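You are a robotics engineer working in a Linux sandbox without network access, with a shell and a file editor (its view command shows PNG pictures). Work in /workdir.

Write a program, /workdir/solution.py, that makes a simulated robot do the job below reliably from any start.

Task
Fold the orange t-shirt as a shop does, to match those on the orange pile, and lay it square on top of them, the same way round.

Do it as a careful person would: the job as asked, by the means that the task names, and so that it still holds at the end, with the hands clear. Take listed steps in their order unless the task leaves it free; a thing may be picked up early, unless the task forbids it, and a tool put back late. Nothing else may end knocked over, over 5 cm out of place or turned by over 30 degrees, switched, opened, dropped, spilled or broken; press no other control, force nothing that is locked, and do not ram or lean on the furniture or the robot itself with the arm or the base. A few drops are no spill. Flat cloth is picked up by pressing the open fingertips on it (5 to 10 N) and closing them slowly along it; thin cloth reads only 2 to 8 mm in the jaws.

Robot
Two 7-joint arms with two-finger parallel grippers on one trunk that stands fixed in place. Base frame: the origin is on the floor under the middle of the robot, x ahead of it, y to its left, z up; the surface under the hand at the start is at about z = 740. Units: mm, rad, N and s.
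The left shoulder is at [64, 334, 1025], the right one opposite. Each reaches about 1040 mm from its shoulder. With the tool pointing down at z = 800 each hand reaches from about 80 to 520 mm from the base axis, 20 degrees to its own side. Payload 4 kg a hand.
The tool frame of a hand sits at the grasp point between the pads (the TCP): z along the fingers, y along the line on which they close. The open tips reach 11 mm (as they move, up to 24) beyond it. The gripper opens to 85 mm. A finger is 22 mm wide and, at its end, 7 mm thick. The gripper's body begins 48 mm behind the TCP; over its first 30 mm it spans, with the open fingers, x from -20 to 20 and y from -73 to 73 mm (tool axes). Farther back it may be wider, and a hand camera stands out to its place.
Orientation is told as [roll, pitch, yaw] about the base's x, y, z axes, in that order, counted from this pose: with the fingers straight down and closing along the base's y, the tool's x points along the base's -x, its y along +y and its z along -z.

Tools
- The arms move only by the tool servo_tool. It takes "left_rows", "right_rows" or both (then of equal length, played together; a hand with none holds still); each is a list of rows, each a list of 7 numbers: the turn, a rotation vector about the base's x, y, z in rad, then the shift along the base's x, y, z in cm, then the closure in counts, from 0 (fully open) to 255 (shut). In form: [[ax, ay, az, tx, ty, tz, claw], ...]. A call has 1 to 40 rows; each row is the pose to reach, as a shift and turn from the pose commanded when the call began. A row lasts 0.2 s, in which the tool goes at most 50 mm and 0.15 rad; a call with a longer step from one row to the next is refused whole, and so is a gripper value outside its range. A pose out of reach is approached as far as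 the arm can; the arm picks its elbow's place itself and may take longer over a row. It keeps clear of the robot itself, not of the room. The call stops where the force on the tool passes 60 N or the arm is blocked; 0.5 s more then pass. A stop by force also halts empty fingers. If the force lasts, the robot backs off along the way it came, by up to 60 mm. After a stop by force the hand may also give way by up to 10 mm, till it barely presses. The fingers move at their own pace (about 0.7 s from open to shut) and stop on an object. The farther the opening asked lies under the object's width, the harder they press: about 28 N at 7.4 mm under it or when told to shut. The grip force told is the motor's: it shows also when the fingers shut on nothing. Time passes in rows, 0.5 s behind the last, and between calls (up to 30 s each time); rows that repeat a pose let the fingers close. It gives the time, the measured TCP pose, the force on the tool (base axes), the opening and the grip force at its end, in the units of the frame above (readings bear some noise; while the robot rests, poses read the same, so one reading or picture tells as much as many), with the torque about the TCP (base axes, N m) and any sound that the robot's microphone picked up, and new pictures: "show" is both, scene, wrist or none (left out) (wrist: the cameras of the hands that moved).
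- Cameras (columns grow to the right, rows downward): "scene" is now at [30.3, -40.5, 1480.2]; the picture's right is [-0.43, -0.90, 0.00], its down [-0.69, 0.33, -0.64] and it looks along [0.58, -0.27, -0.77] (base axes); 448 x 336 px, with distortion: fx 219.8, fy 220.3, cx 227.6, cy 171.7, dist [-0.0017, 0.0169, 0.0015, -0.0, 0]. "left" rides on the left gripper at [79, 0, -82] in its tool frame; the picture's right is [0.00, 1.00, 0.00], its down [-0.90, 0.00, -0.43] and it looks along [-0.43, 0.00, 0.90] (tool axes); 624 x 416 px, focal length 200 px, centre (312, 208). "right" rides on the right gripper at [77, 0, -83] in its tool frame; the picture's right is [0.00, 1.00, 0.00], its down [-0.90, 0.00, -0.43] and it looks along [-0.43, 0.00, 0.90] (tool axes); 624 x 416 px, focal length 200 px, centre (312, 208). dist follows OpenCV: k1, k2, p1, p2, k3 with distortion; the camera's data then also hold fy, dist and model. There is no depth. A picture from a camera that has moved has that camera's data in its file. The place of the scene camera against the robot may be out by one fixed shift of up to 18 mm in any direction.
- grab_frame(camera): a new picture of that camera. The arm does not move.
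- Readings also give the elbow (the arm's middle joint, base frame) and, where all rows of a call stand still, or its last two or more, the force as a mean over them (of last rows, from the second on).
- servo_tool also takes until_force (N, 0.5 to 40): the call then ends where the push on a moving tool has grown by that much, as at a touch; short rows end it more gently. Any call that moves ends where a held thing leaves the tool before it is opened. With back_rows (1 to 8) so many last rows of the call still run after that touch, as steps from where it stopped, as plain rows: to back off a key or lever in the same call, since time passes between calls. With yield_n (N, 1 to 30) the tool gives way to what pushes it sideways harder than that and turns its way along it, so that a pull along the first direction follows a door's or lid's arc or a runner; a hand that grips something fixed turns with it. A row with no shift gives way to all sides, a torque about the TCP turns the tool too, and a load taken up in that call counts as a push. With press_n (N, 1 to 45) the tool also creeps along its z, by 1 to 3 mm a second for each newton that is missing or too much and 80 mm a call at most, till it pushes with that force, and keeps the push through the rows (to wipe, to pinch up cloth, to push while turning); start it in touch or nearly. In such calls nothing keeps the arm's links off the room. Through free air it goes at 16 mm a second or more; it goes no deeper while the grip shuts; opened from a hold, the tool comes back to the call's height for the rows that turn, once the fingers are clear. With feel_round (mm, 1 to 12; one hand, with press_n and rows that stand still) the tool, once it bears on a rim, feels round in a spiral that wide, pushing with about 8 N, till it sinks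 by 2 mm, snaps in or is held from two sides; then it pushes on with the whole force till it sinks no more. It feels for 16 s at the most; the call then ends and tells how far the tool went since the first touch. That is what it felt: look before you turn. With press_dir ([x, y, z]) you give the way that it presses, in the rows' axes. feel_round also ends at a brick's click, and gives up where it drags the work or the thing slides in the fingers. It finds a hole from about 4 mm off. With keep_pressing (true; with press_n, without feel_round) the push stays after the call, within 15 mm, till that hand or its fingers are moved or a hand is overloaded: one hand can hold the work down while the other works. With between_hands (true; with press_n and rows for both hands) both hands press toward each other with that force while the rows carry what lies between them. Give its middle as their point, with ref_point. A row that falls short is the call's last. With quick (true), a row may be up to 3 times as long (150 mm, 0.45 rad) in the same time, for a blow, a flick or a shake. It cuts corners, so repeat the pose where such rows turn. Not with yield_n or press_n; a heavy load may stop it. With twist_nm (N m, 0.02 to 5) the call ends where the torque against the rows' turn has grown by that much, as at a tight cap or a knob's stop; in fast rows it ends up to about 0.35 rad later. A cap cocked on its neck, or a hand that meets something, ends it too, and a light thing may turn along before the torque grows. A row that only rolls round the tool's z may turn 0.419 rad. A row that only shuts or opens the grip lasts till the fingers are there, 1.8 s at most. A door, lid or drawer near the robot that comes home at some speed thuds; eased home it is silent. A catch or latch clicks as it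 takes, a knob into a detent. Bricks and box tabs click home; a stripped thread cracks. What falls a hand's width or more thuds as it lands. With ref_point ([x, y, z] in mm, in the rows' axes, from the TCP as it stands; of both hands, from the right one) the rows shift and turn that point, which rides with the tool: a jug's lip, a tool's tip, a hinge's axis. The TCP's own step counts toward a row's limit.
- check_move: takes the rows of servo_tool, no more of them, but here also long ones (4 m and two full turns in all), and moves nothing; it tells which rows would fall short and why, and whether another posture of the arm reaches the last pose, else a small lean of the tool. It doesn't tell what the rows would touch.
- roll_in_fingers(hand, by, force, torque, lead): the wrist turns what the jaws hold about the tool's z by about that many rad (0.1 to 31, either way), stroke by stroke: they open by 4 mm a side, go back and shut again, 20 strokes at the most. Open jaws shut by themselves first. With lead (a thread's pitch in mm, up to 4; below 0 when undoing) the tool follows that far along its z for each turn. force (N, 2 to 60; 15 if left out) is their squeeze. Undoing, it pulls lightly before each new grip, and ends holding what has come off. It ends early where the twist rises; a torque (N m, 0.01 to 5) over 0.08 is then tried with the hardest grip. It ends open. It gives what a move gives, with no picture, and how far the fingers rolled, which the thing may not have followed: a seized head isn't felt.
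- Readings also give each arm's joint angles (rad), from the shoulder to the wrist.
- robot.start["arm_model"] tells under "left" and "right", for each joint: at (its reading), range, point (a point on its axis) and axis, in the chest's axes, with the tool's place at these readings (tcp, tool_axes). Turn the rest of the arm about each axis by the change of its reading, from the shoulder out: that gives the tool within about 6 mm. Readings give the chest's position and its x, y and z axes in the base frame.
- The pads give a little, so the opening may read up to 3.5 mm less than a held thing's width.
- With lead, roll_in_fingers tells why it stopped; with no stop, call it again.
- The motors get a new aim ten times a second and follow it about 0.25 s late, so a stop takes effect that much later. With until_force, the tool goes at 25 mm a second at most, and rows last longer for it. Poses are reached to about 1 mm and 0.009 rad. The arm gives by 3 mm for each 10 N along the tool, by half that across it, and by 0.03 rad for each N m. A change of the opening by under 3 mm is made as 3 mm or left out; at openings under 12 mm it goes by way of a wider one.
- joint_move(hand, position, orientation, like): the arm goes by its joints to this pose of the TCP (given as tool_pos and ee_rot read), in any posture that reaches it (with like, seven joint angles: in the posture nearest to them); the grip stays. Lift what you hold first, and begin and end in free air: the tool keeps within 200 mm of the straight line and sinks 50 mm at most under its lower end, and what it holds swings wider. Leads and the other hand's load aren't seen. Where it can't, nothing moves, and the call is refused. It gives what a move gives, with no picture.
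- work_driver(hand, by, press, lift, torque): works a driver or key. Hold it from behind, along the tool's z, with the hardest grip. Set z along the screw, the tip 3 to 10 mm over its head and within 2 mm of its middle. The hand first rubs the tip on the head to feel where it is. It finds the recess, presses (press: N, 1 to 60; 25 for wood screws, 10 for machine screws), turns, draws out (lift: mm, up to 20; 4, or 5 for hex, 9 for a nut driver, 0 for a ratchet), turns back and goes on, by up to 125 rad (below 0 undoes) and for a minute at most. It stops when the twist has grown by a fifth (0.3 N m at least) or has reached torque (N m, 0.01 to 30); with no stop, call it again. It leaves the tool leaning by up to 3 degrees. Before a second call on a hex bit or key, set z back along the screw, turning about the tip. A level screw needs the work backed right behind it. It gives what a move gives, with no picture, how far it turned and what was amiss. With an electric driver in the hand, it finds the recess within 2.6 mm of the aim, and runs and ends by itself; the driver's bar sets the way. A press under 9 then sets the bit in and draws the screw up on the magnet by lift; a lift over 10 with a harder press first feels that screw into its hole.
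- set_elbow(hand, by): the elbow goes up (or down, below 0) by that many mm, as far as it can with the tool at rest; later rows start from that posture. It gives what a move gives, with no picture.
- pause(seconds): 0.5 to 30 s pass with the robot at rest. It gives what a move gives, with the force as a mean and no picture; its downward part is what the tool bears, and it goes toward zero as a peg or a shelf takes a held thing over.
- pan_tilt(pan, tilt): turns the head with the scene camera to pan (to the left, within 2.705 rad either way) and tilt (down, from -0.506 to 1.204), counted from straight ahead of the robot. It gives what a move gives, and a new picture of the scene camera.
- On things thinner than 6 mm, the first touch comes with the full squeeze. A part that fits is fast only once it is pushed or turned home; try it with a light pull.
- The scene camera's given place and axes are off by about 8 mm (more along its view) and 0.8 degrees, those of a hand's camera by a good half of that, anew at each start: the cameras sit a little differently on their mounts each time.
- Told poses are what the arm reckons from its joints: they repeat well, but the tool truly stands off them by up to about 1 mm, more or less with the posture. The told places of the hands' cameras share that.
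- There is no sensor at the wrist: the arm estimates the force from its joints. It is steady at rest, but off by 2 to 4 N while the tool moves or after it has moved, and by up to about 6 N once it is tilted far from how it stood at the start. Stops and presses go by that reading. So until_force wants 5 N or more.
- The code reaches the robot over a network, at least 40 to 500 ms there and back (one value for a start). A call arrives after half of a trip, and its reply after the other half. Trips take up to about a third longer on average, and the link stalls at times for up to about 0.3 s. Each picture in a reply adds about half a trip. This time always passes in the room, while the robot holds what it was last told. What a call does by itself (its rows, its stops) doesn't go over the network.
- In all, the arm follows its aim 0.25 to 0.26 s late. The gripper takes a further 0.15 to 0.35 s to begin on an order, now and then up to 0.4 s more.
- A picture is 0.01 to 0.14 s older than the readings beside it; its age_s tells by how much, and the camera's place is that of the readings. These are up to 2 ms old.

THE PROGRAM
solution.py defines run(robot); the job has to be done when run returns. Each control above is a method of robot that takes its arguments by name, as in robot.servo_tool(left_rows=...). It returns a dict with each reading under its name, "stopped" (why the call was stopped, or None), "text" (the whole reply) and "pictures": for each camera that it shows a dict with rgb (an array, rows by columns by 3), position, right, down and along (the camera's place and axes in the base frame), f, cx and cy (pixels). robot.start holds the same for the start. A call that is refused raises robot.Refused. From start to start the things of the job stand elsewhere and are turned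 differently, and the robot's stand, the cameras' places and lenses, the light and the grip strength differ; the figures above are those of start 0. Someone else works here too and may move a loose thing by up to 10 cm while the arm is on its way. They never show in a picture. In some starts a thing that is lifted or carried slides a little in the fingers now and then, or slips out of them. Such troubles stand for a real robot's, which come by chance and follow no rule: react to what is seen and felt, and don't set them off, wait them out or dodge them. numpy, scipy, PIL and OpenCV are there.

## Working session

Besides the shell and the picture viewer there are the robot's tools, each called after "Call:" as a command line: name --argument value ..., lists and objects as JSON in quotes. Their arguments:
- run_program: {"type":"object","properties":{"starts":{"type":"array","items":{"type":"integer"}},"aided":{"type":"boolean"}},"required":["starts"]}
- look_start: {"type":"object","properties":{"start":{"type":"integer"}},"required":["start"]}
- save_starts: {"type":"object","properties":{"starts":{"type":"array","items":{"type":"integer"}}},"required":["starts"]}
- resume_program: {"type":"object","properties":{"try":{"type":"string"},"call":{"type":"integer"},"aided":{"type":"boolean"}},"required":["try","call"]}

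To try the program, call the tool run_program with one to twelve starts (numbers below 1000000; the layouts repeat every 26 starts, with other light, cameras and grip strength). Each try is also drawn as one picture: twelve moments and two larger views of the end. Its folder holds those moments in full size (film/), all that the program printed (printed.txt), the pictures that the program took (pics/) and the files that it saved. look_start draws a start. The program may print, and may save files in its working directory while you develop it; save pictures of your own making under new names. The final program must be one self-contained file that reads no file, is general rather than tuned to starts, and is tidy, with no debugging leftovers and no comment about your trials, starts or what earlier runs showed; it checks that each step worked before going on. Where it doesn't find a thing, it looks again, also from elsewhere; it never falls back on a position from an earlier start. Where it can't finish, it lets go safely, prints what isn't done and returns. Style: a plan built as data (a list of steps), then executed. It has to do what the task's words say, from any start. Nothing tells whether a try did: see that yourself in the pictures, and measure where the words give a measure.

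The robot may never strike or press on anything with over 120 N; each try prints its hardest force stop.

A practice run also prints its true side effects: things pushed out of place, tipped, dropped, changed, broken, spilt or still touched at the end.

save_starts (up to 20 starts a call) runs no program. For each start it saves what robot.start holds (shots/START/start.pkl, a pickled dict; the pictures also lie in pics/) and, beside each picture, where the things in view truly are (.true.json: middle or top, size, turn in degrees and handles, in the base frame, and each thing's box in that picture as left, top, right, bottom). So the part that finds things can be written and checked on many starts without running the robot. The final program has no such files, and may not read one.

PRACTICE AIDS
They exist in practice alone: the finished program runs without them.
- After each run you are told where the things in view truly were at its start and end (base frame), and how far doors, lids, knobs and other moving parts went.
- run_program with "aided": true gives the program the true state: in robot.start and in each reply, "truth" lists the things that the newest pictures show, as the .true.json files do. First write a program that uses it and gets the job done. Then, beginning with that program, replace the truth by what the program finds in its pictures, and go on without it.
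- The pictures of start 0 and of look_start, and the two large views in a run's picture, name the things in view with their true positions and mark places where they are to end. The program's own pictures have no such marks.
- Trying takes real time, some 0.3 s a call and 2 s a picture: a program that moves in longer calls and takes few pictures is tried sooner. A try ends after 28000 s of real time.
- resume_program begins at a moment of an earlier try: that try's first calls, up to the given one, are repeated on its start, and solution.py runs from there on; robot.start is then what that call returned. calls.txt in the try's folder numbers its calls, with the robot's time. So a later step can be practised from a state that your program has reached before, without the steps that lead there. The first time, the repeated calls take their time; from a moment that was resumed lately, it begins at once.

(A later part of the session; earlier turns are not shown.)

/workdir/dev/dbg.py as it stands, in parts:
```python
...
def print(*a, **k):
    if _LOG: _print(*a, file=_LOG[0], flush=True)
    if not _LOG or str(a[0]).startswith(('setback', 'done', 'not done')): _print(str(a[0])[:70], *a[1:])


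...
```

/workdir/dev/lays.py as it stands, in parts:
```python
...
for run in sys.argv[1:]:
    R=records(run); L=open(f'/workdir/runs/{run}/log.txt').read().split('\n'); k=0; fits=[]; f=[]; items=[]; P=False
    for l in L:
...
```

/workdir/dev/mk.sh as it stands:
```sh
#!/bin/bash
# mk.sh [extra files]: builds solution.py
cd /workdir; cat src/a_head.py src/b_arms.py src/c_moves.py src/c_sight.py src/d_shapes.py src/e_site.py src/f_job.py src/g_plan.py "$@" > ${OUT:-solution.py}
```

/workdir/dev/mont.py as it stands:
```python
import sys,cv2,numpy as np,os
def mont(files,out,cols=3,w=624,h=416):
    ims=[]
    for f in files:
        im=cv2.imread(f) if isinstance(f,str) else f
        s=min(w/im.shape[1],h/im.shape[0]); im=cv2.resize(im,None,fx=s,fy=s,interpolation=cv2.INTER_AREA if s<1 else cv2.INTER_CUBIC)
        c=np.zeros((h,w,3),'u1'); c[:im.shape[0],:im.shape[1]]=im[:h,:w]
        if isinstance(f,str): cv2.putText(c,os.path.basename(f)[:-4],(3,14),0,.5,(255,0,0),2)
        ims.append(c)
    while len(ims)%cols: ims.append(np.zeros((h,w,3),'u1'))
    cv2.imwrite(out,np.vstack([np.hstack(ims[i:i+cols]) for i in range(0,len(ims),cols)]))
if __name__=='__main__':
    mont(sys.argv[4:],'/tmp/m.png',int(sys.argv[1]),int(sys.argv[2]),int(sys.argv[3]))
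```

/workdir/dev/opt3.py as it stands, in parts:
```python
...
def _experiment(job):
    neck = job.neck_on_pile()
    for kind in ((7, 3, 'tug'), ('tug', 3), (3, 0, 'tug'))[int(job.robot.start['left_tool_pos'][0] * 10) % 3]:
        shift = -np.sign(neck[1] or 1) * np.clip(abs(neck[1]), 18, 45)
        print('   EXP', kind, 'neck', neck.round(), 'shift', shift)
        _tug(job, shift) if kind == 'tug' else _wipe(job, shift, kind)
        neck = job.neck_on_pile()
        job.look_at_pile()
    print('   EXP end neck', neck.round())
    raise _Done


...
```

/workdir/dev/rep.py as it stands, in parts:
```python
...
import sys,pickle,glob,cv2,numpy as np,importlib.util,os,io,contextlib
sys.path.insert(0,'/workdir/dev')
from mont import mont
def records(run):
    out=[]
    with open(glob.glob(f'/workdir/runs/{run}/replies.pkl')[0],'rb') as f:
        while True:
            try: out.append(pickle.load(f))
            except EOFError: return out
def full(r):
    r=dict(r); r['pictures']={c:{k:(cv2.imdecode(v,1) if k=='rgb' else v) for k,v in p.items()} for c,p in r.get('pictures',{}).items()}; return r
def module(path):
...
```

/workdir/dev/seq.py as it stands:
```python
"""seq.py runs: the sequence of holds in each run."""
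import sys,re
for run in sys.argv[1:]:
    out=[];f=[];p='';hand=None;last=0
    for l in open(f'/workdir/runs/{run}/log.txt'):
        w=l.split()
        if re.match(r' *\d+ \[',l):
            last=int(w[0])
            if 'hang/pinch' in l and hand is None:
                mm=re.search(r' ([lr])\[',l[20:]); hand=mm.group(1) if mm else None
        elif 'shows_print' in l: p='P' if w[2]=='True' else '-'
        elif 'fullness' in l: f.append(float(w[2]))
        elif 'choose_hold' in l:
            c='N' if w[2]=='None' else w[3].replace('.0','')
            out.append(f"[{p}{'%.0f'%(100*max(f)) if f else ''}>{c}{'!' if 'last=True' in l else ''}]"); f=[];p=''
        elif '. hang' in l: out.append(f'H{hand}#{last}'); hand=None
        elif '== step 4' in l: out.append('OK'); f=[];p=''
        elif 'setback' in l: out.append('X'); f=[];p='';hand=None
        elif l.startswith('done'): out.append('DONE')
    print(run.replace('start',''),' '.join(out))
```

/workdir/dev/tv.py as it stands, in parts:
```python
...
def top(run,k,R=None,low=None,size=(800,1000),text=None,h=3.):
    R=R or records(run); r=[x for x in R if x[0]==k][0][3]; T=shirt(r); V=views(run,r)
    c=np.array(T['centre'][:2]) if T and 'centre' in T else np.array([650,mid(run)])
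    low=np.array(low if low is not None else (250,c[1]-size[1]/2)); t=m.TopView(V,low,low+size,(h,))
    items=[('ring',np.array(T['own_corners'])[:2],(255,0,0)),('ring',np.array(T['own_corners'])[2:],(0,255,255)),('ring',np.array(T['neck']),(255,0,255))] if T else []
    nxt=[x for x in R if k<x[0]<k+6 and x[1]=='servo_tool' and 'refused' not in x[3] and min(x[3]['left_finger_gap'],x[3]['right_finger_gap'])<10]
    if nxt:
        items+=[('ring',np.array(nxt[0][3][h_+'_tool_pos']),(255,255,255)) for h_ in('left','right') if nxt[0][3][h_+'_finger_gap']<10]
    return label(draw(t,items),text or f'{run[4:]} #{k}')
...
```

Call:
run_program --starts '[116,117,118,119,120,121,123,124,125,126,127,129]'

```text
start 116: the program ran to its end; ended at 287 s after 88 calls; force stops 0; side effects: none; picture: runs/031_start116/film.png
truly, at the start (base frame, mm): orange t-shirt middle [648.0, -216.0, 781.0], its own corners (two of the hem, then the upper outer ends) [[515.0, -167.0, 742.0], [649.0, -198.0, 741.0], [559.0, -289.0, 743.0], [583.0, -134.0, 741.0]], the middle of its top edge [788.0, -231.0, 749.0], 13% lying open; folded orange t-shirt middle [566.0, -713.0, 769.0], turned -89.0 degrees; folded orange t-shirt middle [572.0, -708.0, 749.0], turned -91.0 degrees
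truly, at the end (base frame, mm): orange t-shirt middle [537.0, -702.0, 792.0], its own corners (two of the hem, then the upper outer ends) [[662.0, -692.0, 791.0], [652.0, -741.0, 785.0], [504.0, -762.0, 790.0], [563.0, -629.0, 799.0]], the middle of its top edge [724.0, -697.0, 781.0], 29% lying open; folded orange t-shirt middle [571.0, -710.0, 769.0], turned -91.0 degrees; folded orange t-shirt middle [576.0, -713.0, 749.0], turned -91.0 degrees
done

start 117: the program ran to its end; ended at 268 s after 80 calls; force stops 0; side effects: none; picture: runs/031_start117/film.png
truly, at the start (base frame, mm): orange t-shirt middle [504.0, -94.0, 781.0], its own corners (two of the hem, then the upper outer ends) [[397.0, 1.0, 742.0], [512.0, -77.0, 741.0], [394.0, -130.0, 743.0], [472.0, 6.0, 741.0]], the middle of its top edge [629.0, -158.0, 749.0], 13% lying open
truly, at the end (base frame, mm): orange t-shirt middle [493.0, -499.0, 793.0], its own corners (two of the hem, then the upper outer ends) [[607.0, -502.0, 787.0], [608.0, -545.0, 784.0], [565.0, -617.0, 810.0], [535.0, -402.0, 810.0]], the middle of its top edge [679.0, -496.0, 781.0], 28% lying open; folded orange t-shirt middle [523.0, -513.0, 769.0], turned -91.0 degrees; folded orange t-shirt middle [526.0, -515.0, 749.0], turned -91.0 degrees
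done

start 118: the program ran to its end; ended at 648 s after 191 calls; force stops 0; side effects: cs tee is still touched; picture: runs/031_start118/film.png
truly, at the start (base frame, mm): orange t-shirt middle [479.0, -248.0, 781.0], its own corners (two of the hem, then the upper outer ends) [[337.0, -263.0, 742.0], [472.0, -231.0, 741.0], [431.0, -353.0, 743.0], [384.0, -204.0, 741.0]], the middle of its top edge [611.0, -199.0, 749.0], 13% lying open; folded orange t-shirt middle [416.0, -762.0, 769.0], turned -89.0 degrees; folded orange t-shirt middle [422.0, -758.0, 749.0], turned -91.0 degrees
truly, at the end (base frame, mm): orange t-shirt middle [526.0, 46.0, 1234.0], its own corners (two of the hem, then the upper outer ends) [[534.0, 324.0, 1237.0], [497.0, 320.0, 1249.0], [494.0, -225.0, 1381.0], [569.0, 29.0, 926.0]], the middle of its top edge [529.0, -198.0, 1218.0], 15% lying open
setback: the shirt does not lie flat
setback: the shirt is no longer in the hands
setback: the shirt does not lie flat
setback: the shirt is no longer in the hands
setback: the shirt does not lie flat
setback: the shirt is no longer in the hands
setback: the shirt does not lie flat
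setback: the shirt is no longer in the hands
setback: the shirt lies face up
setback: the shirt is no longer in the hands

start 119: the program ran to its end; ended at 371 s after 94 calls; force stops 0; side effects: none; picture: runs/031_start119/film.png
truly, at the start (base frame, mm): orange t-shirt middle [600.0, -373.0, 781.0], its own corners (two of the hem, then the upper outer ends) [[476.0, -302.0, 742.0], [604.0, -355.0, 741.0], [500.0, -430.0, 743.0], [548.0, -282.0, 741.0]], the middle of its top edge [735.0, -411.0, 749.0], 13% lying open; folded orange t-shirt middle [516.0, -813.0, 769.0], turned -89.0 degrees; folded orange t-shirt middle [522.0, -808.0, 749.0], turned -91.0 degrees
truly, at the end (base frame, mm): orange t-shirt middle [495.0, -807.0, 793.0], its own corners (two of the hem, then the upper outer ends) [[584.0, -802.0, 785.0], [589.0, -898.0, 784.0], [564.0, -846.0, 795.0], [563.0, -700.0, 803.0]], the middle of its top edge [693.0, -806.0, 781.0], 29% lying open; folded orange t-shirt middle [514.0, -811.0, 769.0], turned -90.0 degrees; folded orange t-shirt middle [517.0, -815.0, 749.0], turned -91.0 degrees
done

start 120: the program ran to its end; ended at 334 s after 96 calls; force stops 0; side effects: none; picture: runs/031_start120/film.png
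truly, at the start (base frame, mm): orange t-shirt middle [529.0, -21.0, 781.0], its own corners (two of the hem, then the upper outer ends) [[424.0, 75.0, 742.0], [537.0, -5.0, 741.0], [419.0, -55.0, 743.0], [499.0, 79.0, 741.0]], the middle of its top edge [653.0, -88.0, 749.0], 13% lying open; folded orange t-shirt middle [466.0, -462.0, 769.0], turned -89.0 degrees; folded orange t-shirt middle [472.0, -458.0, 749.0], turned -91.0 degrees
truly, at the end (base frame, mm): orange t-shirt middle [449.0, -463.0, 792.0], its own corners (two of the hem, then the upper outer ends) [[510.0, -461.0, 789.0], [552.0, -498.0, 787.0], [517.0, -574.0, 808.0], [504.0, -379.0, 795.0]], the middle of its top edge [641.0, -471.0, 781.0], 30% lying open; folded orange t-shirt middle [471.0, -459.0, 769.0], turned -91.0 degrees; folded orange t-shirt middle [475.0, -463.0, 749.0], turned -91.0 degrees
done

start 121: the program ran to its end; ended at 599 s after 193 calls; force stops 0; side effects: none; picture: runs/031_start121/film.png
truly, at the start (base frame, mm): orange t-shirt middle [487.0, 498.0, 781.0], its own corners (two of the hem, then the upper outer ends) [[350.0, 536.0, 742.0], [486.0, 516.0, 741.0], [404.0, 418.0, 743.0], [415.0, 574.0, 741.0]], the middle of its top edge [627.0, 494.0, 749.0], 13% lying open; folded orange t-shirt middle [516.0, -13.0, 769.0], turned -89.0 degrees; folded orange t-shirt middle [522.0, -8.0, 749.0], turned -91.0 degrees
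truly, at the end (base frame, mm): orange t-shirt middle [494.0, -2.0, 792.0], its own corners (two of the hem, then the upper outer ends) [[601.0, 17.0, 791.0], [618.0, -31.0, 787.0], [512.0, -4.0, 784.0], [579.0, 113.0, 802.0]], the middle of its top edge [681.0, -4.0, 781.0], 29% lying open; folded orange t-shirt middle [533.0, -11.0, 769.0], turned -88.0 degrees; folded orange t-shirt middle [536.0, -10.0, 749.0], turned -89.0 degrees
setback: the shoulders are folded in too far
setback: the near corner of the hem is not in sight
done

start 123: the program ran to its end; ended at 276 s after 87 calls; force stops 0; side effects: none; picture: runs/031_start123/film.png
truly, at the start (base frame, mm): orange t-shirt middle [553.0, 111.0, 781.0], its own corners (two of the hem, then the upper outer ends) [[424.0, 173.0, 742.0], [556.0, 129.0, 741.0], [457.0, 47.0, 743.0], [495.0, 199.0, 741.0]], the middle of its top edge [691.0, 83.0, 749.0], 13% lying open; folded orange t-shirt middle [466.0, -362.0, 769.0], turned -89.0 degrees; folded orange t-shirt middle [472.0, -358.0, 749.0], turned -91.0 degrees
truly, at the end (base frame, mm): orange t-shirt middle [444.0, -356.0, 792.0], its own corners (two of the hem, then the upper outer ends) [[569.0, -361.0, 788.0], [583.0, -400.0, 786.0], [504.0, -368.0, 784.0], [510.0, -247.0, 804.0]], the middle of its top edge [619.0, -354.0, 781.0], 28% lying open; folded orange t-shirt middle [474.0, -361.0, 769.0], turned -91.0 degrees; folded orange t-shirt middle [479.0, -364.0, 749.0], turned -91.0 degrees
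done

start 124: the program ran to its end; ended at 321 s after 94 calls; force stops 0; side effects: none; picture: runs/031_start124/film.png
truly, at the start (base frame, mm): orange t-shirt middle [421.0, -482.0, 781.0], its own corners (two of the hem, then the upper outer ends) [[293.0, -419.0, 742.0], [424.0, -464.0, 741.0], [325.0, -546.0, 743.0], [364.0, -394.0, 741.0]], the middle of its top edge [559.0, -511.0, 749.0], 13% lying open
truly, at the end (base frame, mm): orange t-shirt middle [400.0, -914.0, 792.0], its own corners (two of the hem, then the upper outer ends) [[495.0, -926.0, 798.0], [536.0, -990.0, 789.0], [462.0, -923.0, 789.0], [444.0, -805.0, 799.0]], the middle of its top edge [583.0, -914.0, 781.0], 30% lying open; folded orange t-shirt middle [420.0, -918.0, 769.0], turned -91.0 degrees; folded orange t-shirt middle [429.0, -918.0, 749.0], turned -90.0 degrees
setback: the right hand got no cloth
done

start 125: the program ran to its end; ended at 265 s after 80 calls; force stops 0; side effects: none; picture: runs/031_start125/film.png
truly, at the start (base frame, mm): orange t-shirt middle [513.0, 13.0, 781.0], its own corners (two of the hem, then the upper outer ends) [[371.0, 23.0, 742.0], [509.0, 31.0, 741.0], [449.0, -82.0, 743.0], [427.0, 73.0, 741.0]], the middle of its top edge [652.0, 38.0, 749.0], 13% lying open; folded orange t-shirt middle [516.0, -412.0, 769.0], turned -89.0 degrees; folded orange t-shirt middle [522.0, -408.0, 749.0], turned -91.0 degrees
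truly, at the end (base frame, mm): orange t-shirt middle [502.0, -413.0, 792.0], its own corners (two of the hem, then the upper outer ends) [[598.0, -432.0, 792.0], [579.0, -468.0, 793.0], [573.0, -471.0, 802.0], [566.0, -317.0, 797.0]], the middle of its top edge [703.0, -399.0, 781.0], 29% lying open; folded orange t-shirt middle [523.0, -408.0, 769.0], turned -91.0 degrees; folded orange t-shirt middle [528.0, -412.0, 749.0], turned -91.0 degrees
done

start 126: the program ran to its end; ended at 307 s after 93 calls; force stops 0; side effects: none; picture: runs/031_start126/film.png
truly, at the start (base frame, mm): orange t-shirt middle [418.0, -404.0, 781.0], its own corners (two of the hem, then the upper outer ends) [[291.0, -339.0, 742.0], [421.0, -386.0, 741.0], [320.0, -466.0, 743.0], [362.0, -315.0, 741.0]], the middle of its top edge [555.0, -435.0, 749.0], 13% lying open; folded orange t-shirt middle [416.0, -812.0, 769.0], turned -89.0 degrees; folded orange t-shirt middle [422.0, -808.0, 749.0], turned -91.0 degrees
truly, at the end (base frame, mm): orange t-shirt middle [394.0, -815.0, 792.0], its own corners (two of the hem, then the upper outer ends) [[512.0, -804.0, 796.0], [517.0, -858.0, 789.0], [366.0, -939.0, 784.0], [444.0, -745.0, 796.0]], the middle of its top edge [583.0, -824.0, 781.0], 29% lying open; folded orange t-shirt middle [417.0, -811.0, 769.0], turned -91.0 degrees; folded orange t-shirt middle [420.0, -813.0, 749.0], turned -91.0 degrees
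setback: the left hand got no cloth
done

start 127: the program ran to its end; ended at 280 s after 80 calls; force stops 0; side effects: none; picture: runs/031_start127/film.png
truly, at the start (base frame, mm): orange t-shirt middle [490.0, -189.0, 781.0], its own corners (two of the hem, then the upper outer ends) [[348.0, -177.0, 742.0], [487.0, -171.0, 741.0], [424.0, -283.0, 743.0], [405.0, -128.0, 741.0]], the middle of its top edge [629.0, -167.0, 749.0], 13% lying open; folded orange t-shirt middle [466.0, -712.0, 769.0], turned -89.0 degrees; folded orange t-shirt middle [472.0, -708.0, 749.0], turned -91.0 degrees
truly, at the end (base frame, mm): orange t-shirt middle [434.0, -710.0, 792.0], its own corners (two of the hem, then the upper outer ends) [[545.0, -740.0, 793.0], [559.0, -784.0, 790.0], [440.0, -721.0, 798.0], [423.0, -648.0, 804.0]], the middle of its top edge [623.0, -729.0, 781.0], 29% lying open; folded orange t-shirt middle [464.0, -711.0, 769.0], turned -91.0 degrees; folded orange t-shirt middle [470.0, -714.0, 749.0], turned -92.0 degrees
done

start 129: the program ran to its end; ended at 639 s after 180 calls; force stops 0; side effects: cs tee is still touched; picture: runs/031_start129/film.png
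truly, at the start (base frame, mm): orange t-shirt middle [653.0, -337.0, 781.0], its own corners (two of the hem, then the upper outer ends) [[546.0, -242.0, 742.0], [661.0, -320.0, 741.0], [543.0, -372.0, 743.0], [621.0, -236.0, 741.0]], the middle of its top edge [778.0, -401.0, 749.0], 13% lying open; folded orange t-shirt middle [566.0, -763.0, 769.0], turned -89.0 degrees; folded orange t-shirt middle [572.0, -758.0, 749.0], turned -91.0 degrees
truly, at the end (base frame, mm): orange t-shirt middle [511.0, 169.0, 774.0], its own corners (two of the hem, then the upper outer ends) [[451.0, 396.0, 844.0], [418.0, 323.0, 769.0], [452.0, 41.0, 741.0], [611.0, 134.0, 741.0]], the middle of its top edge [497.0, 7.0, 742.0], 28% lying open
setback: the shirt does not lie flat
setback: the shirt is no longer in the hands
setback: the shirt does not lie flat
setback: the shirt is no longer in the hands
setback: the shirt does not lie flat
setback: the shirt is no longer in the hands
setback: the shirt does not lie flat
setback: the shirt is no longer in the hands
```

```bash
cd /workdir; python dev/seq.py $(cd runs; ls -d 031_*) | cut -c1-400; for s in 118 129; do grep -B7 -E "setback: the shirt (does not lie flat|lies face)" runs/031_start$s/log.txt | grep -vE "^--" | cut -c1-70 | tr -s ' ' | tr '\n' ';' | sed 's/setback/\n/g'; echo; done; python dev/tv.py 031_start118
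```

```text
031_116 [>N] Hl#12 [-84>-90] [P99>-90!] OK DONE
031_117 [>N] Hl#12 [P87>-90] [P93>-90!] OK DONE
031_118 [>N] Hl#14 [-89>-90] [P>None] [-74>-90] [P81>-90!] X X [-81>-90] [P72>-90!] X X [-72>-90] Hl#75 [-92>-90] [P67>-90!] X X [-84>-90] [P81>-90!] X X [-64>-90] [P65>-90!] X X [->None] Hl#137 [-42>-90] [->N] Hl#153 [>-90] [-51>N] Hl#170 [P65>-90] [-80>-90] [P>-90]
031_119 [>N] Hl#13 [-87>-90] [P>None] [-71>-90] [P90>-90!] OK DONE
031_120 [>N] Hl#12 [-84>-90] [P>None] [-61>-90] [P99>-90!] OK DONE
031_121 [>N] Hl#25 [-75>-90] [-99>-90] [P100>-90!] OK X X [-62>-90] [P>None] [-97>-90] Hl#89 [->-90] [P100>-90!] OK DONE
031_123 [>N] Hl#12 [-84>-90] [P99>-90!] OK DONE
031_124 [>N] X [>N] Hl#20 [-87>-90] [P93>-90!] OK DONE
031_125 [>N] Hl#12 [-84>-90] [P99>-90!] OK DONE
031_126 [>N] X [>N] Hl#22 [-94>-90] [P97>-90!] OK DONE
031_127 [>N] Hl#13 [-72>-90] [P93>-90!] OK DONE
031_129 [>N] Hl#13 [-74>-90] [P96>-90!] X X [-91>-90] [P78>-90!] X X [-94>-90] [P77>-90!] X X [-84>-90] Hl#74 [-38>-90] [P61>-90] [-62>-90] [P86>-90!] X X [-56>-90] [-72>-90] Hl#119 [-84>-90] [->None] [P84>-90] [>N] Hr#152 [>N] Hl#163 [>90] [-43>N]
 . border [127, 131] ; 48 [2033|178.1] finish_flap/look l[568, 336, 1150] F0 g84.; . fit (Fr(724,393,-86.4) 0.441) ; . fit (Fr(662,399,-85.3) 0.585) ; . spine (Fr(722,393,-90.7) 641 0.585) ; . border [134, 143] ; . shows_print False ;
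: the shirt does not lie flat; 65 [2594|232.7] finish_flap/look l[592, 337, 1150] F1 g85.; . fit (Fr(743,393,-90.7) 0.521) ; . fit (Fr(732,397,-91.6) 0.812) ; . spine (Fr(744,393,-92.6) 646 0.812) ; . border [143, 141] ; . shows_print False ; . fullness 0.797 ;
: the shirt does not lie flat; . border [126, 137] ; 92 [3225|321.4] finish_flap/look l[582, 337, 1150] F1 g85.; . fit (Fr(737,400,-88.9) 0.489) ; . fit (Fr(720,412,-92.0) 0.718) ; . spine (Fr(736,400,-93.5) 638 0.718) ; . border [138, 135] ; . shows_print False ;
: the shirt does not lie flat; . border [132, 131] ;110 [3568|377.8] finish_flap/look l[607, 337, 1149] F1 g84.; . fit (Fr(759,398,-90.7) 0.456) ; . fit (Fr(789,403,-97.4) 0.654) ; . spine (Fr(760,398,-94.9) 641 0.654) ; . border [139, 137] ; . shows_print False ;
: the shirt does not lie flat; . border [128, 136] ;127 [3892|432.6] finish_flap/look l[602, 337, 1150] F3 g84.; . fit (Fr(751,400,-90.7) 0.342) ; . fit (Fr(826,403,-101.7) 0.709) ; . spine (Fr(757,399,-95.6) 635 0.709) ; . border [141, 146] ; . shows_print True ;
: the shirt lies face up;
 . border [123, 133] ; 30 [1386|117.2] finish_flap/look l[560, 336, 1151] F2 g85.; . fit (Fr(715,396,-88.7) 0.519) ; . fit (Fr(686,392,-89.2) 0.673) ; . spine (Fr(714,395,-91.6) 652 0.673) ; . border [131, 147] ; . shows_print False ;
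: the shirt does not lie flat; . border [132, 133] ; 47 [1935|173.6] finish_flap/look l[575, 336, 1151] F1 g85.; . fit (Fr(733,398,-89.9) 0.577) ; . fit (Fr(694,405,-90.0) 0.706) ; . spine (Fr(731,398,-93.3) 643 0.706) ; . border [139, 139] ; . shows_print False ;
: the shirt does not lie flat; . border [130, 126] ; 64 [2514|231.1] finish_flap/look l[556, 336, 1151] F1 g85.; . fit (Fr(711,388,-84.8) 0.574) ; . fit (Fr(688,404,-87.6) 0.684) ; . spine (Fr(709,388,-89.4) 633 0.684) ; . border [142, 136] ; . shows_print False ;
: the shirt does not lie flat; . border [123, 132] ;103 [3582|376.0] finish_flap/look l[582, 336, 1150] F2 g85.; . fit (Fr(717,396,-88.4) 0.354) ; . fit (Fr(737,399,-94.1) 0.692) ; . spine (Fr(726,396,-93.1) 645 0.692) ; . border [145, 153] ; . shows_print False ;
: the shirt does not lie flat;
```

View /tmp/m.png

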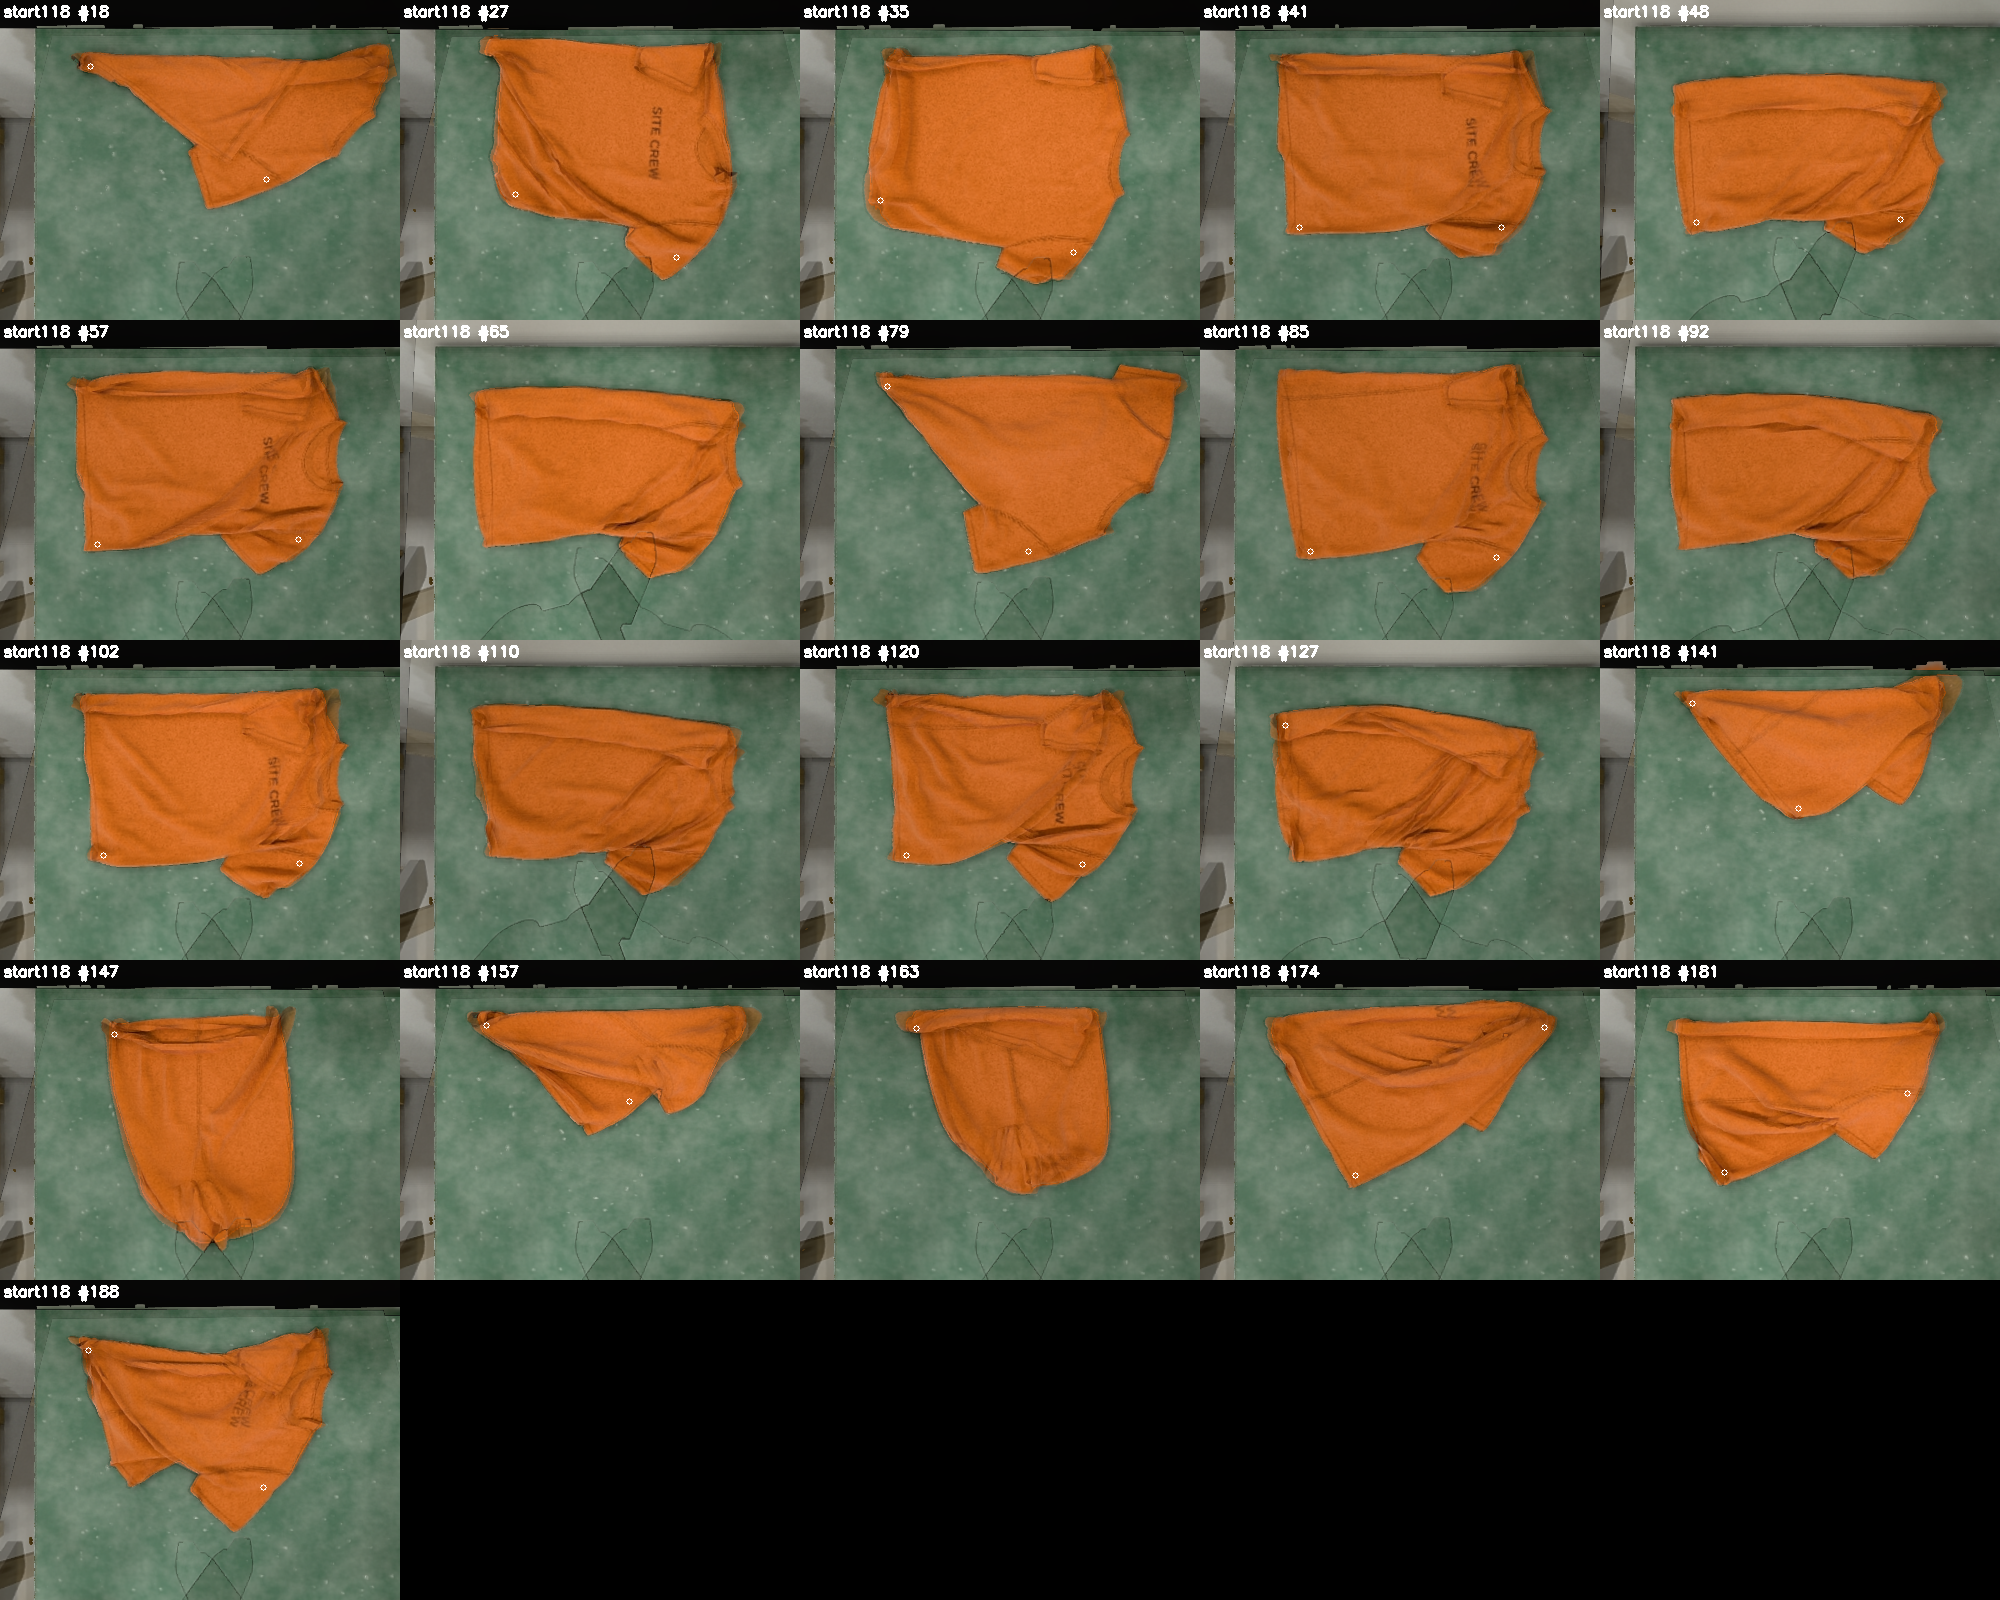

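```bash
cd /workdir; cat > dev/lat.py <<'E'
import sys; sys.path.insert(0,'/workdir/dev')
from rep import *
import re,numpy as np
for run in sys.argv[1:]:
    R=[x for x in records(run) if 'time' in x[3]]; N={int(l[:3]):l[17:44].strip() for l in open(f'/workdir/runs/{run}/log.txt') if re.match(r' *\d+ \[',l)}
    ex=[];lay=[]
    for a,b in zip(R,R[1:]):
        if b[1]=='servo_tool':
            n=len(b[2].get('left_rows') or b[2].get('right_rows')); e=b[3]['time']-a[3]['time']-.2*n-.5
            if not a[3].get('pictures') and not b[3].get('pictures'): ex.append(e)
            if N.get(b[0],'').endswith('/lay_away') and N.get(a[0],'').endswith('lift'): lay.append('%.1f(%.1f,%.1f|%.0f)'%(e,b[3]['left_finger_gap'],b[3]['right_finger_gap'],b[3]['left_tool_pos'][1]-b[3]['right_tool_pos'][1]))
    print(run.replace('start',''),'lat %.2f'%np.percentile(ex,10),' '.join(lay[:7]))
E
python dev/lat.py 028_start29 $(cd runs; ls -d 029_* 030_* 031_*)
```

```text
028_29 lat 0.10 0.6(2.5,4.0|689) 0.9(2.2,2.2|544) 0.8(2.9,2.2|550) 1.7(3.2,2.2|562) 1.4(2.9,2.9|561) 0.9(3.2,2.5|550) 0.9(2.9,2.5|550)
029_10 lat 0.20 0.8(2.1,4.4|701) 3.2(2.1,3.2|555) 2.8(3.2,2.8|555)
029_18 lat 0.10 0.8(2.4,3.6|741) 1.8(2.0,3.2|551) 1.8(3.6,2.8|552)
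029_22 lat 0.10 0.8(1.6,2.8|689) 1.9(2.4,3.2|540) 3.5(2.0,3.2|553)
029_23 lat 0.20 1.5(1.9,2.2|767) 3.0(1.9,4.1|555) 3.6(2.2,3.0|554)
029_24 lat 0.40 1.1(2.9,3.2|749) 2.7(3.2,2.9|556) 2.3(3.2,2.5|555)
029_26 lat 0.40 0.9(2.4,2.8|713) 2.7(2.4,2.8|552) 2.7(2.4,2.8|551) 2.8(3.5,2.1|640) 2.0(2.4,2.8|555) 2.2(2.4,2.8|554)
029_33 lat 0.10 0.5(2.5,2.5|706) 3.0(2.8,2.5|555) 3.6(2.5,2.5|556)
029_34 lat 0.10 1.2(2.0,4.4|752) 1.1(1.5,2.9|558) 1.5(2.4,2.4|558)
029_38 lat 0.40 1.1(2.8,2.3|714) 2.7(3.7,2.3|555) 2.4(2.1,2.8|555)
029_39 lat 0.20 0.8(2.4,2.9|712) 3.1(2.4,2.4|555) 3.1(1.9,2.4|555)
029_42 lat 0.10 0.5(2.4,3.1|706) 3.6(2.9,2.4|554) 3.2(1.9,2.4|554)
029_45 lat 0.20 0.6(2.3,3.6|700) 1.4(2.3,2.6|558) 1.4(3.6,2.3|558)
030_104 lat 0.12 1.5(2.4,3.6|724) 2.3(1.9,1.9|553) 2.0(2.9,2.9|552)
030_105 lat 0.10 0.5(2.9,4.0|731) 3.0(2.3,2.3|554) 2.7(2.3,2.3|555) 2.4(3.2,3.2|556) 3.3(2.3,4.0|568)
030_106 lat 0.20 0.7(2.3,3.5|736) 1.8(2.3,2.7|552) 2.6(2.0,2.3|551)
030_107 lat 0.45 1.5(1.9,3.5|719) 1.2(1.6,2.4|552) 1.0(4.8,3.5|629) 1.3(3.5,2.4|566) 1.8(1.9,2.4|552)
030_108 lat 0.10 1.3(2.4,3.5|736) 1.3(3.2,2.9|664) 1.9(4.0,1.6|589) 1.2(2.9,2.4|692) 0.5(2.4,1.9|570) 1.2(1.6,2.9|648) 1.4(3.2,3.2|555)
030_109 lat 0.10 0.6(2.4,2.4|727) 2.2(1.9,2.9|562) 2.3(3.1,2.4|553)
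030_110 lat 0.10 0.6(1.9,2.9|711) 0.8(4.0,2.4|563) 0.8(3.2,2.9|547) 1.6(2.4,2.4|398) 1.2(3.5,4.0|703) 1.6(1.9,3.5|557) 1.6(1.9,2.9|557)
030_111 lat 0.10 0.5(2.0,2.9|712) 3.6(2.9,2.3|565) 3.3(3.2,2.0|555)
030_112 lat 0.10 0.5(2.4,3.1|670) 0.8(2.4,2.0|557) 0.8(2.4,2.4|558)
030_113 lat 0.20 0.8(2.7,3.6|706) 2.3(2.4,2.0|554) 3.9(4.1,2.7|556)
030_114 lat 0.40 0.9(2.8,4.3|682) 3.0(4.1,3.2|553) 2.6(3.2,3.6|529) 4.0(4.1,4.8|563) -0.1(2.8,2.4|574) 2.0(1.5,2.4|555) 2.0(3.6,3.2|555)
030_115 lat 0.10 0.6(3.2,4.3|727) 0.9(2.3,2.3|558) 1.6(2.3,2.9|558) 0.9(3.6,2.0|560) 0.6(4.3,4.3|639) 0.9(1.6,3.6|497) 2.3(2.9,2.3|465)
031_116 lat 0.10 0.8(2.4,2.9|758) 2.5(1.6,2.9|558) 2.7(2.9,2.4|554)
031_117 lat 0.10 0.6(1.5,3.3|698) 3.2(1.5,3.0|561) 2.5(3.7,2.2|558)
031_118 lat 0.10 0.6(2.3,2.3|735) 2.7(2.9,2.9|552) -1.5(3.6,2.3|476) 2.6(2.3,2.9|553) 1.9(2.3,2.3|552) 2.5(2.9,2.9|552) 1.8(2.9,2.9|552)
031_119 lat 0.50 1.3(2.9,2.9|748) 2.1(2.5,2.5|551) 2.0(3.6,2.5|518) 2.9(4.0,2.9|551) 2.7(2.9,2.5|553)
031_120 lat 0.20 0.7(2.5,3.1|704) 2.5(3.6,2.0|554) 1.9(2.5,2.5|467) 3.0(2.0,3.6|554) 3.6(3.1,2.5|554)
031_121 lat 0.40 1.6(2.5,3.6|735) 1.2(2.9,4.0|564) 1.7(3.2,2.1|553) 1.8(2.5,2.5|556) 1.0(2.5,2.5|646) 2.2(2.9,3.6|553) 1.7(3.2,4.4|718)
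031_123 lat 0.10 0.5(2.3,3.5|704) 1.0(2.3,2.9|558) 0.7(2.9,2.0|558)
031_124 lat 0.10 0.8(3.1,2.7|728) 3.0(3.1,2.4|552) 2.8(3.7,2.0|552)
031_125 lat 0.10 1.3(2.3,2.9|719) 3.4(2.3,2.1|554) 2.6(3.6,2.3|555)
031_126 lat 0.10 0.9(2.4,2.7|730) 2.5(2.4,2.4|552) 3.3(3.6,2.0|552)
031_127 lat 0.20 0.7(2.5,3.6|692) 2.1(2.9,2.9|555) 2.6(3.6,2.9|555)
031_129 lat 0.10 1.4(2.3,3.1|740) 1.8(2.3,2.7|552) 2.1(2.1,2.1|550) 2.5(2.7,2.3|552) 2.5(2.7,2.7|552) 2.6(3.6,2.7|551) 1.8(2.3,2.1|551)
```

```bash
cd /workdir; python dev/tv.py 031_start129:17,23,30,39,47,56,64,78,84,90,96,103 031_start119:17,23,32,38 031_start120:16,22,31,37
```

```text
Traceback (most recent call last):
  File "/workdir/dev/tv.py", line 46, in <module>
    ims+=[top(run,k,R) for k in ([int(x) for x in ks.split(',')] if ks else looks(run))]
          ~~~^^^^^^^^^
  File "/workdir/dev/tv.py", line 24, in top
    return label(draw(t,items),text or f'{run[4:]} #{k}')
                 ~~~~^^^^^^^^^
  File "/workdir/dev/rep.py", line 35, in draw
    im=(num/(den[...,None]+1e-12))[:,:,::-1].astype('u1').copy()
             ~~~^^^^^^^^^^
TypeError: 'float' object is not subscriptable
```

View /tmp/m.png

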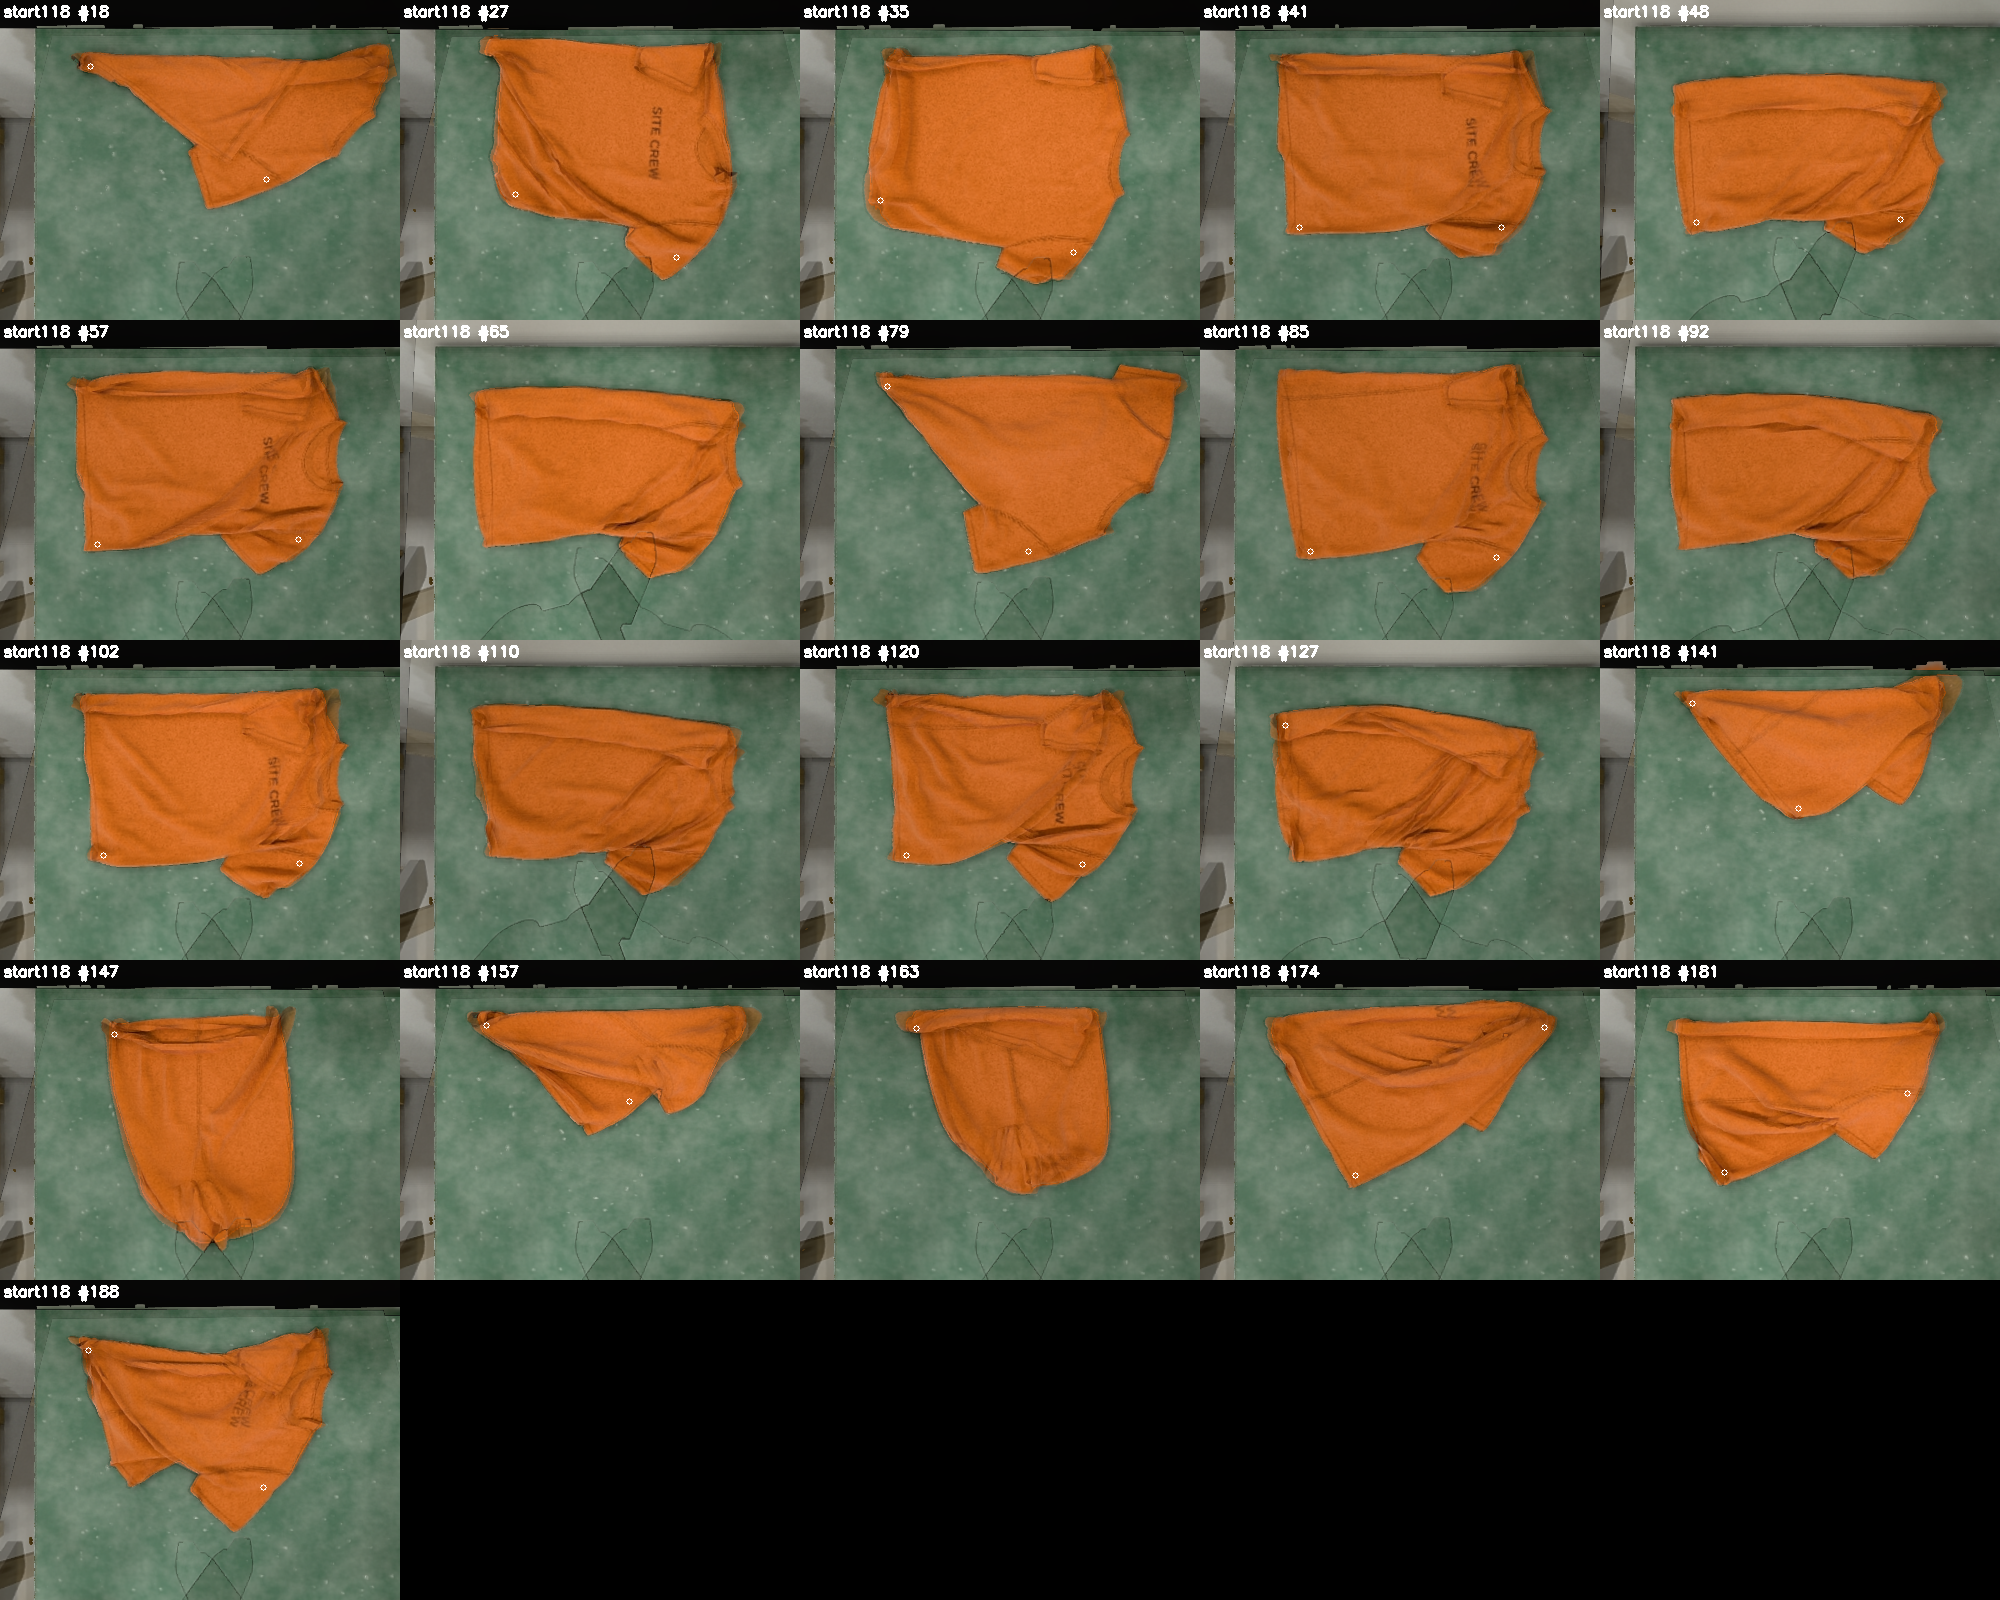

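```bash
cd /workdir; sed -i "s/for k in (\[int(x) for x in ks.split(',')\] if ks else looks(run))\]/for k in ([min(looks(run),key=lambda q:abs(q-int(x))) for x in ks.split(',')] if ks else looks(run))]/" dev/tv.py; python dev/tv.py 031_start129:17,23,30,39,47,56,64,78,84,90,96,103 031_start119:17,23,32,38 031_start120:16,22,31,37
```

```text
(no output)
```

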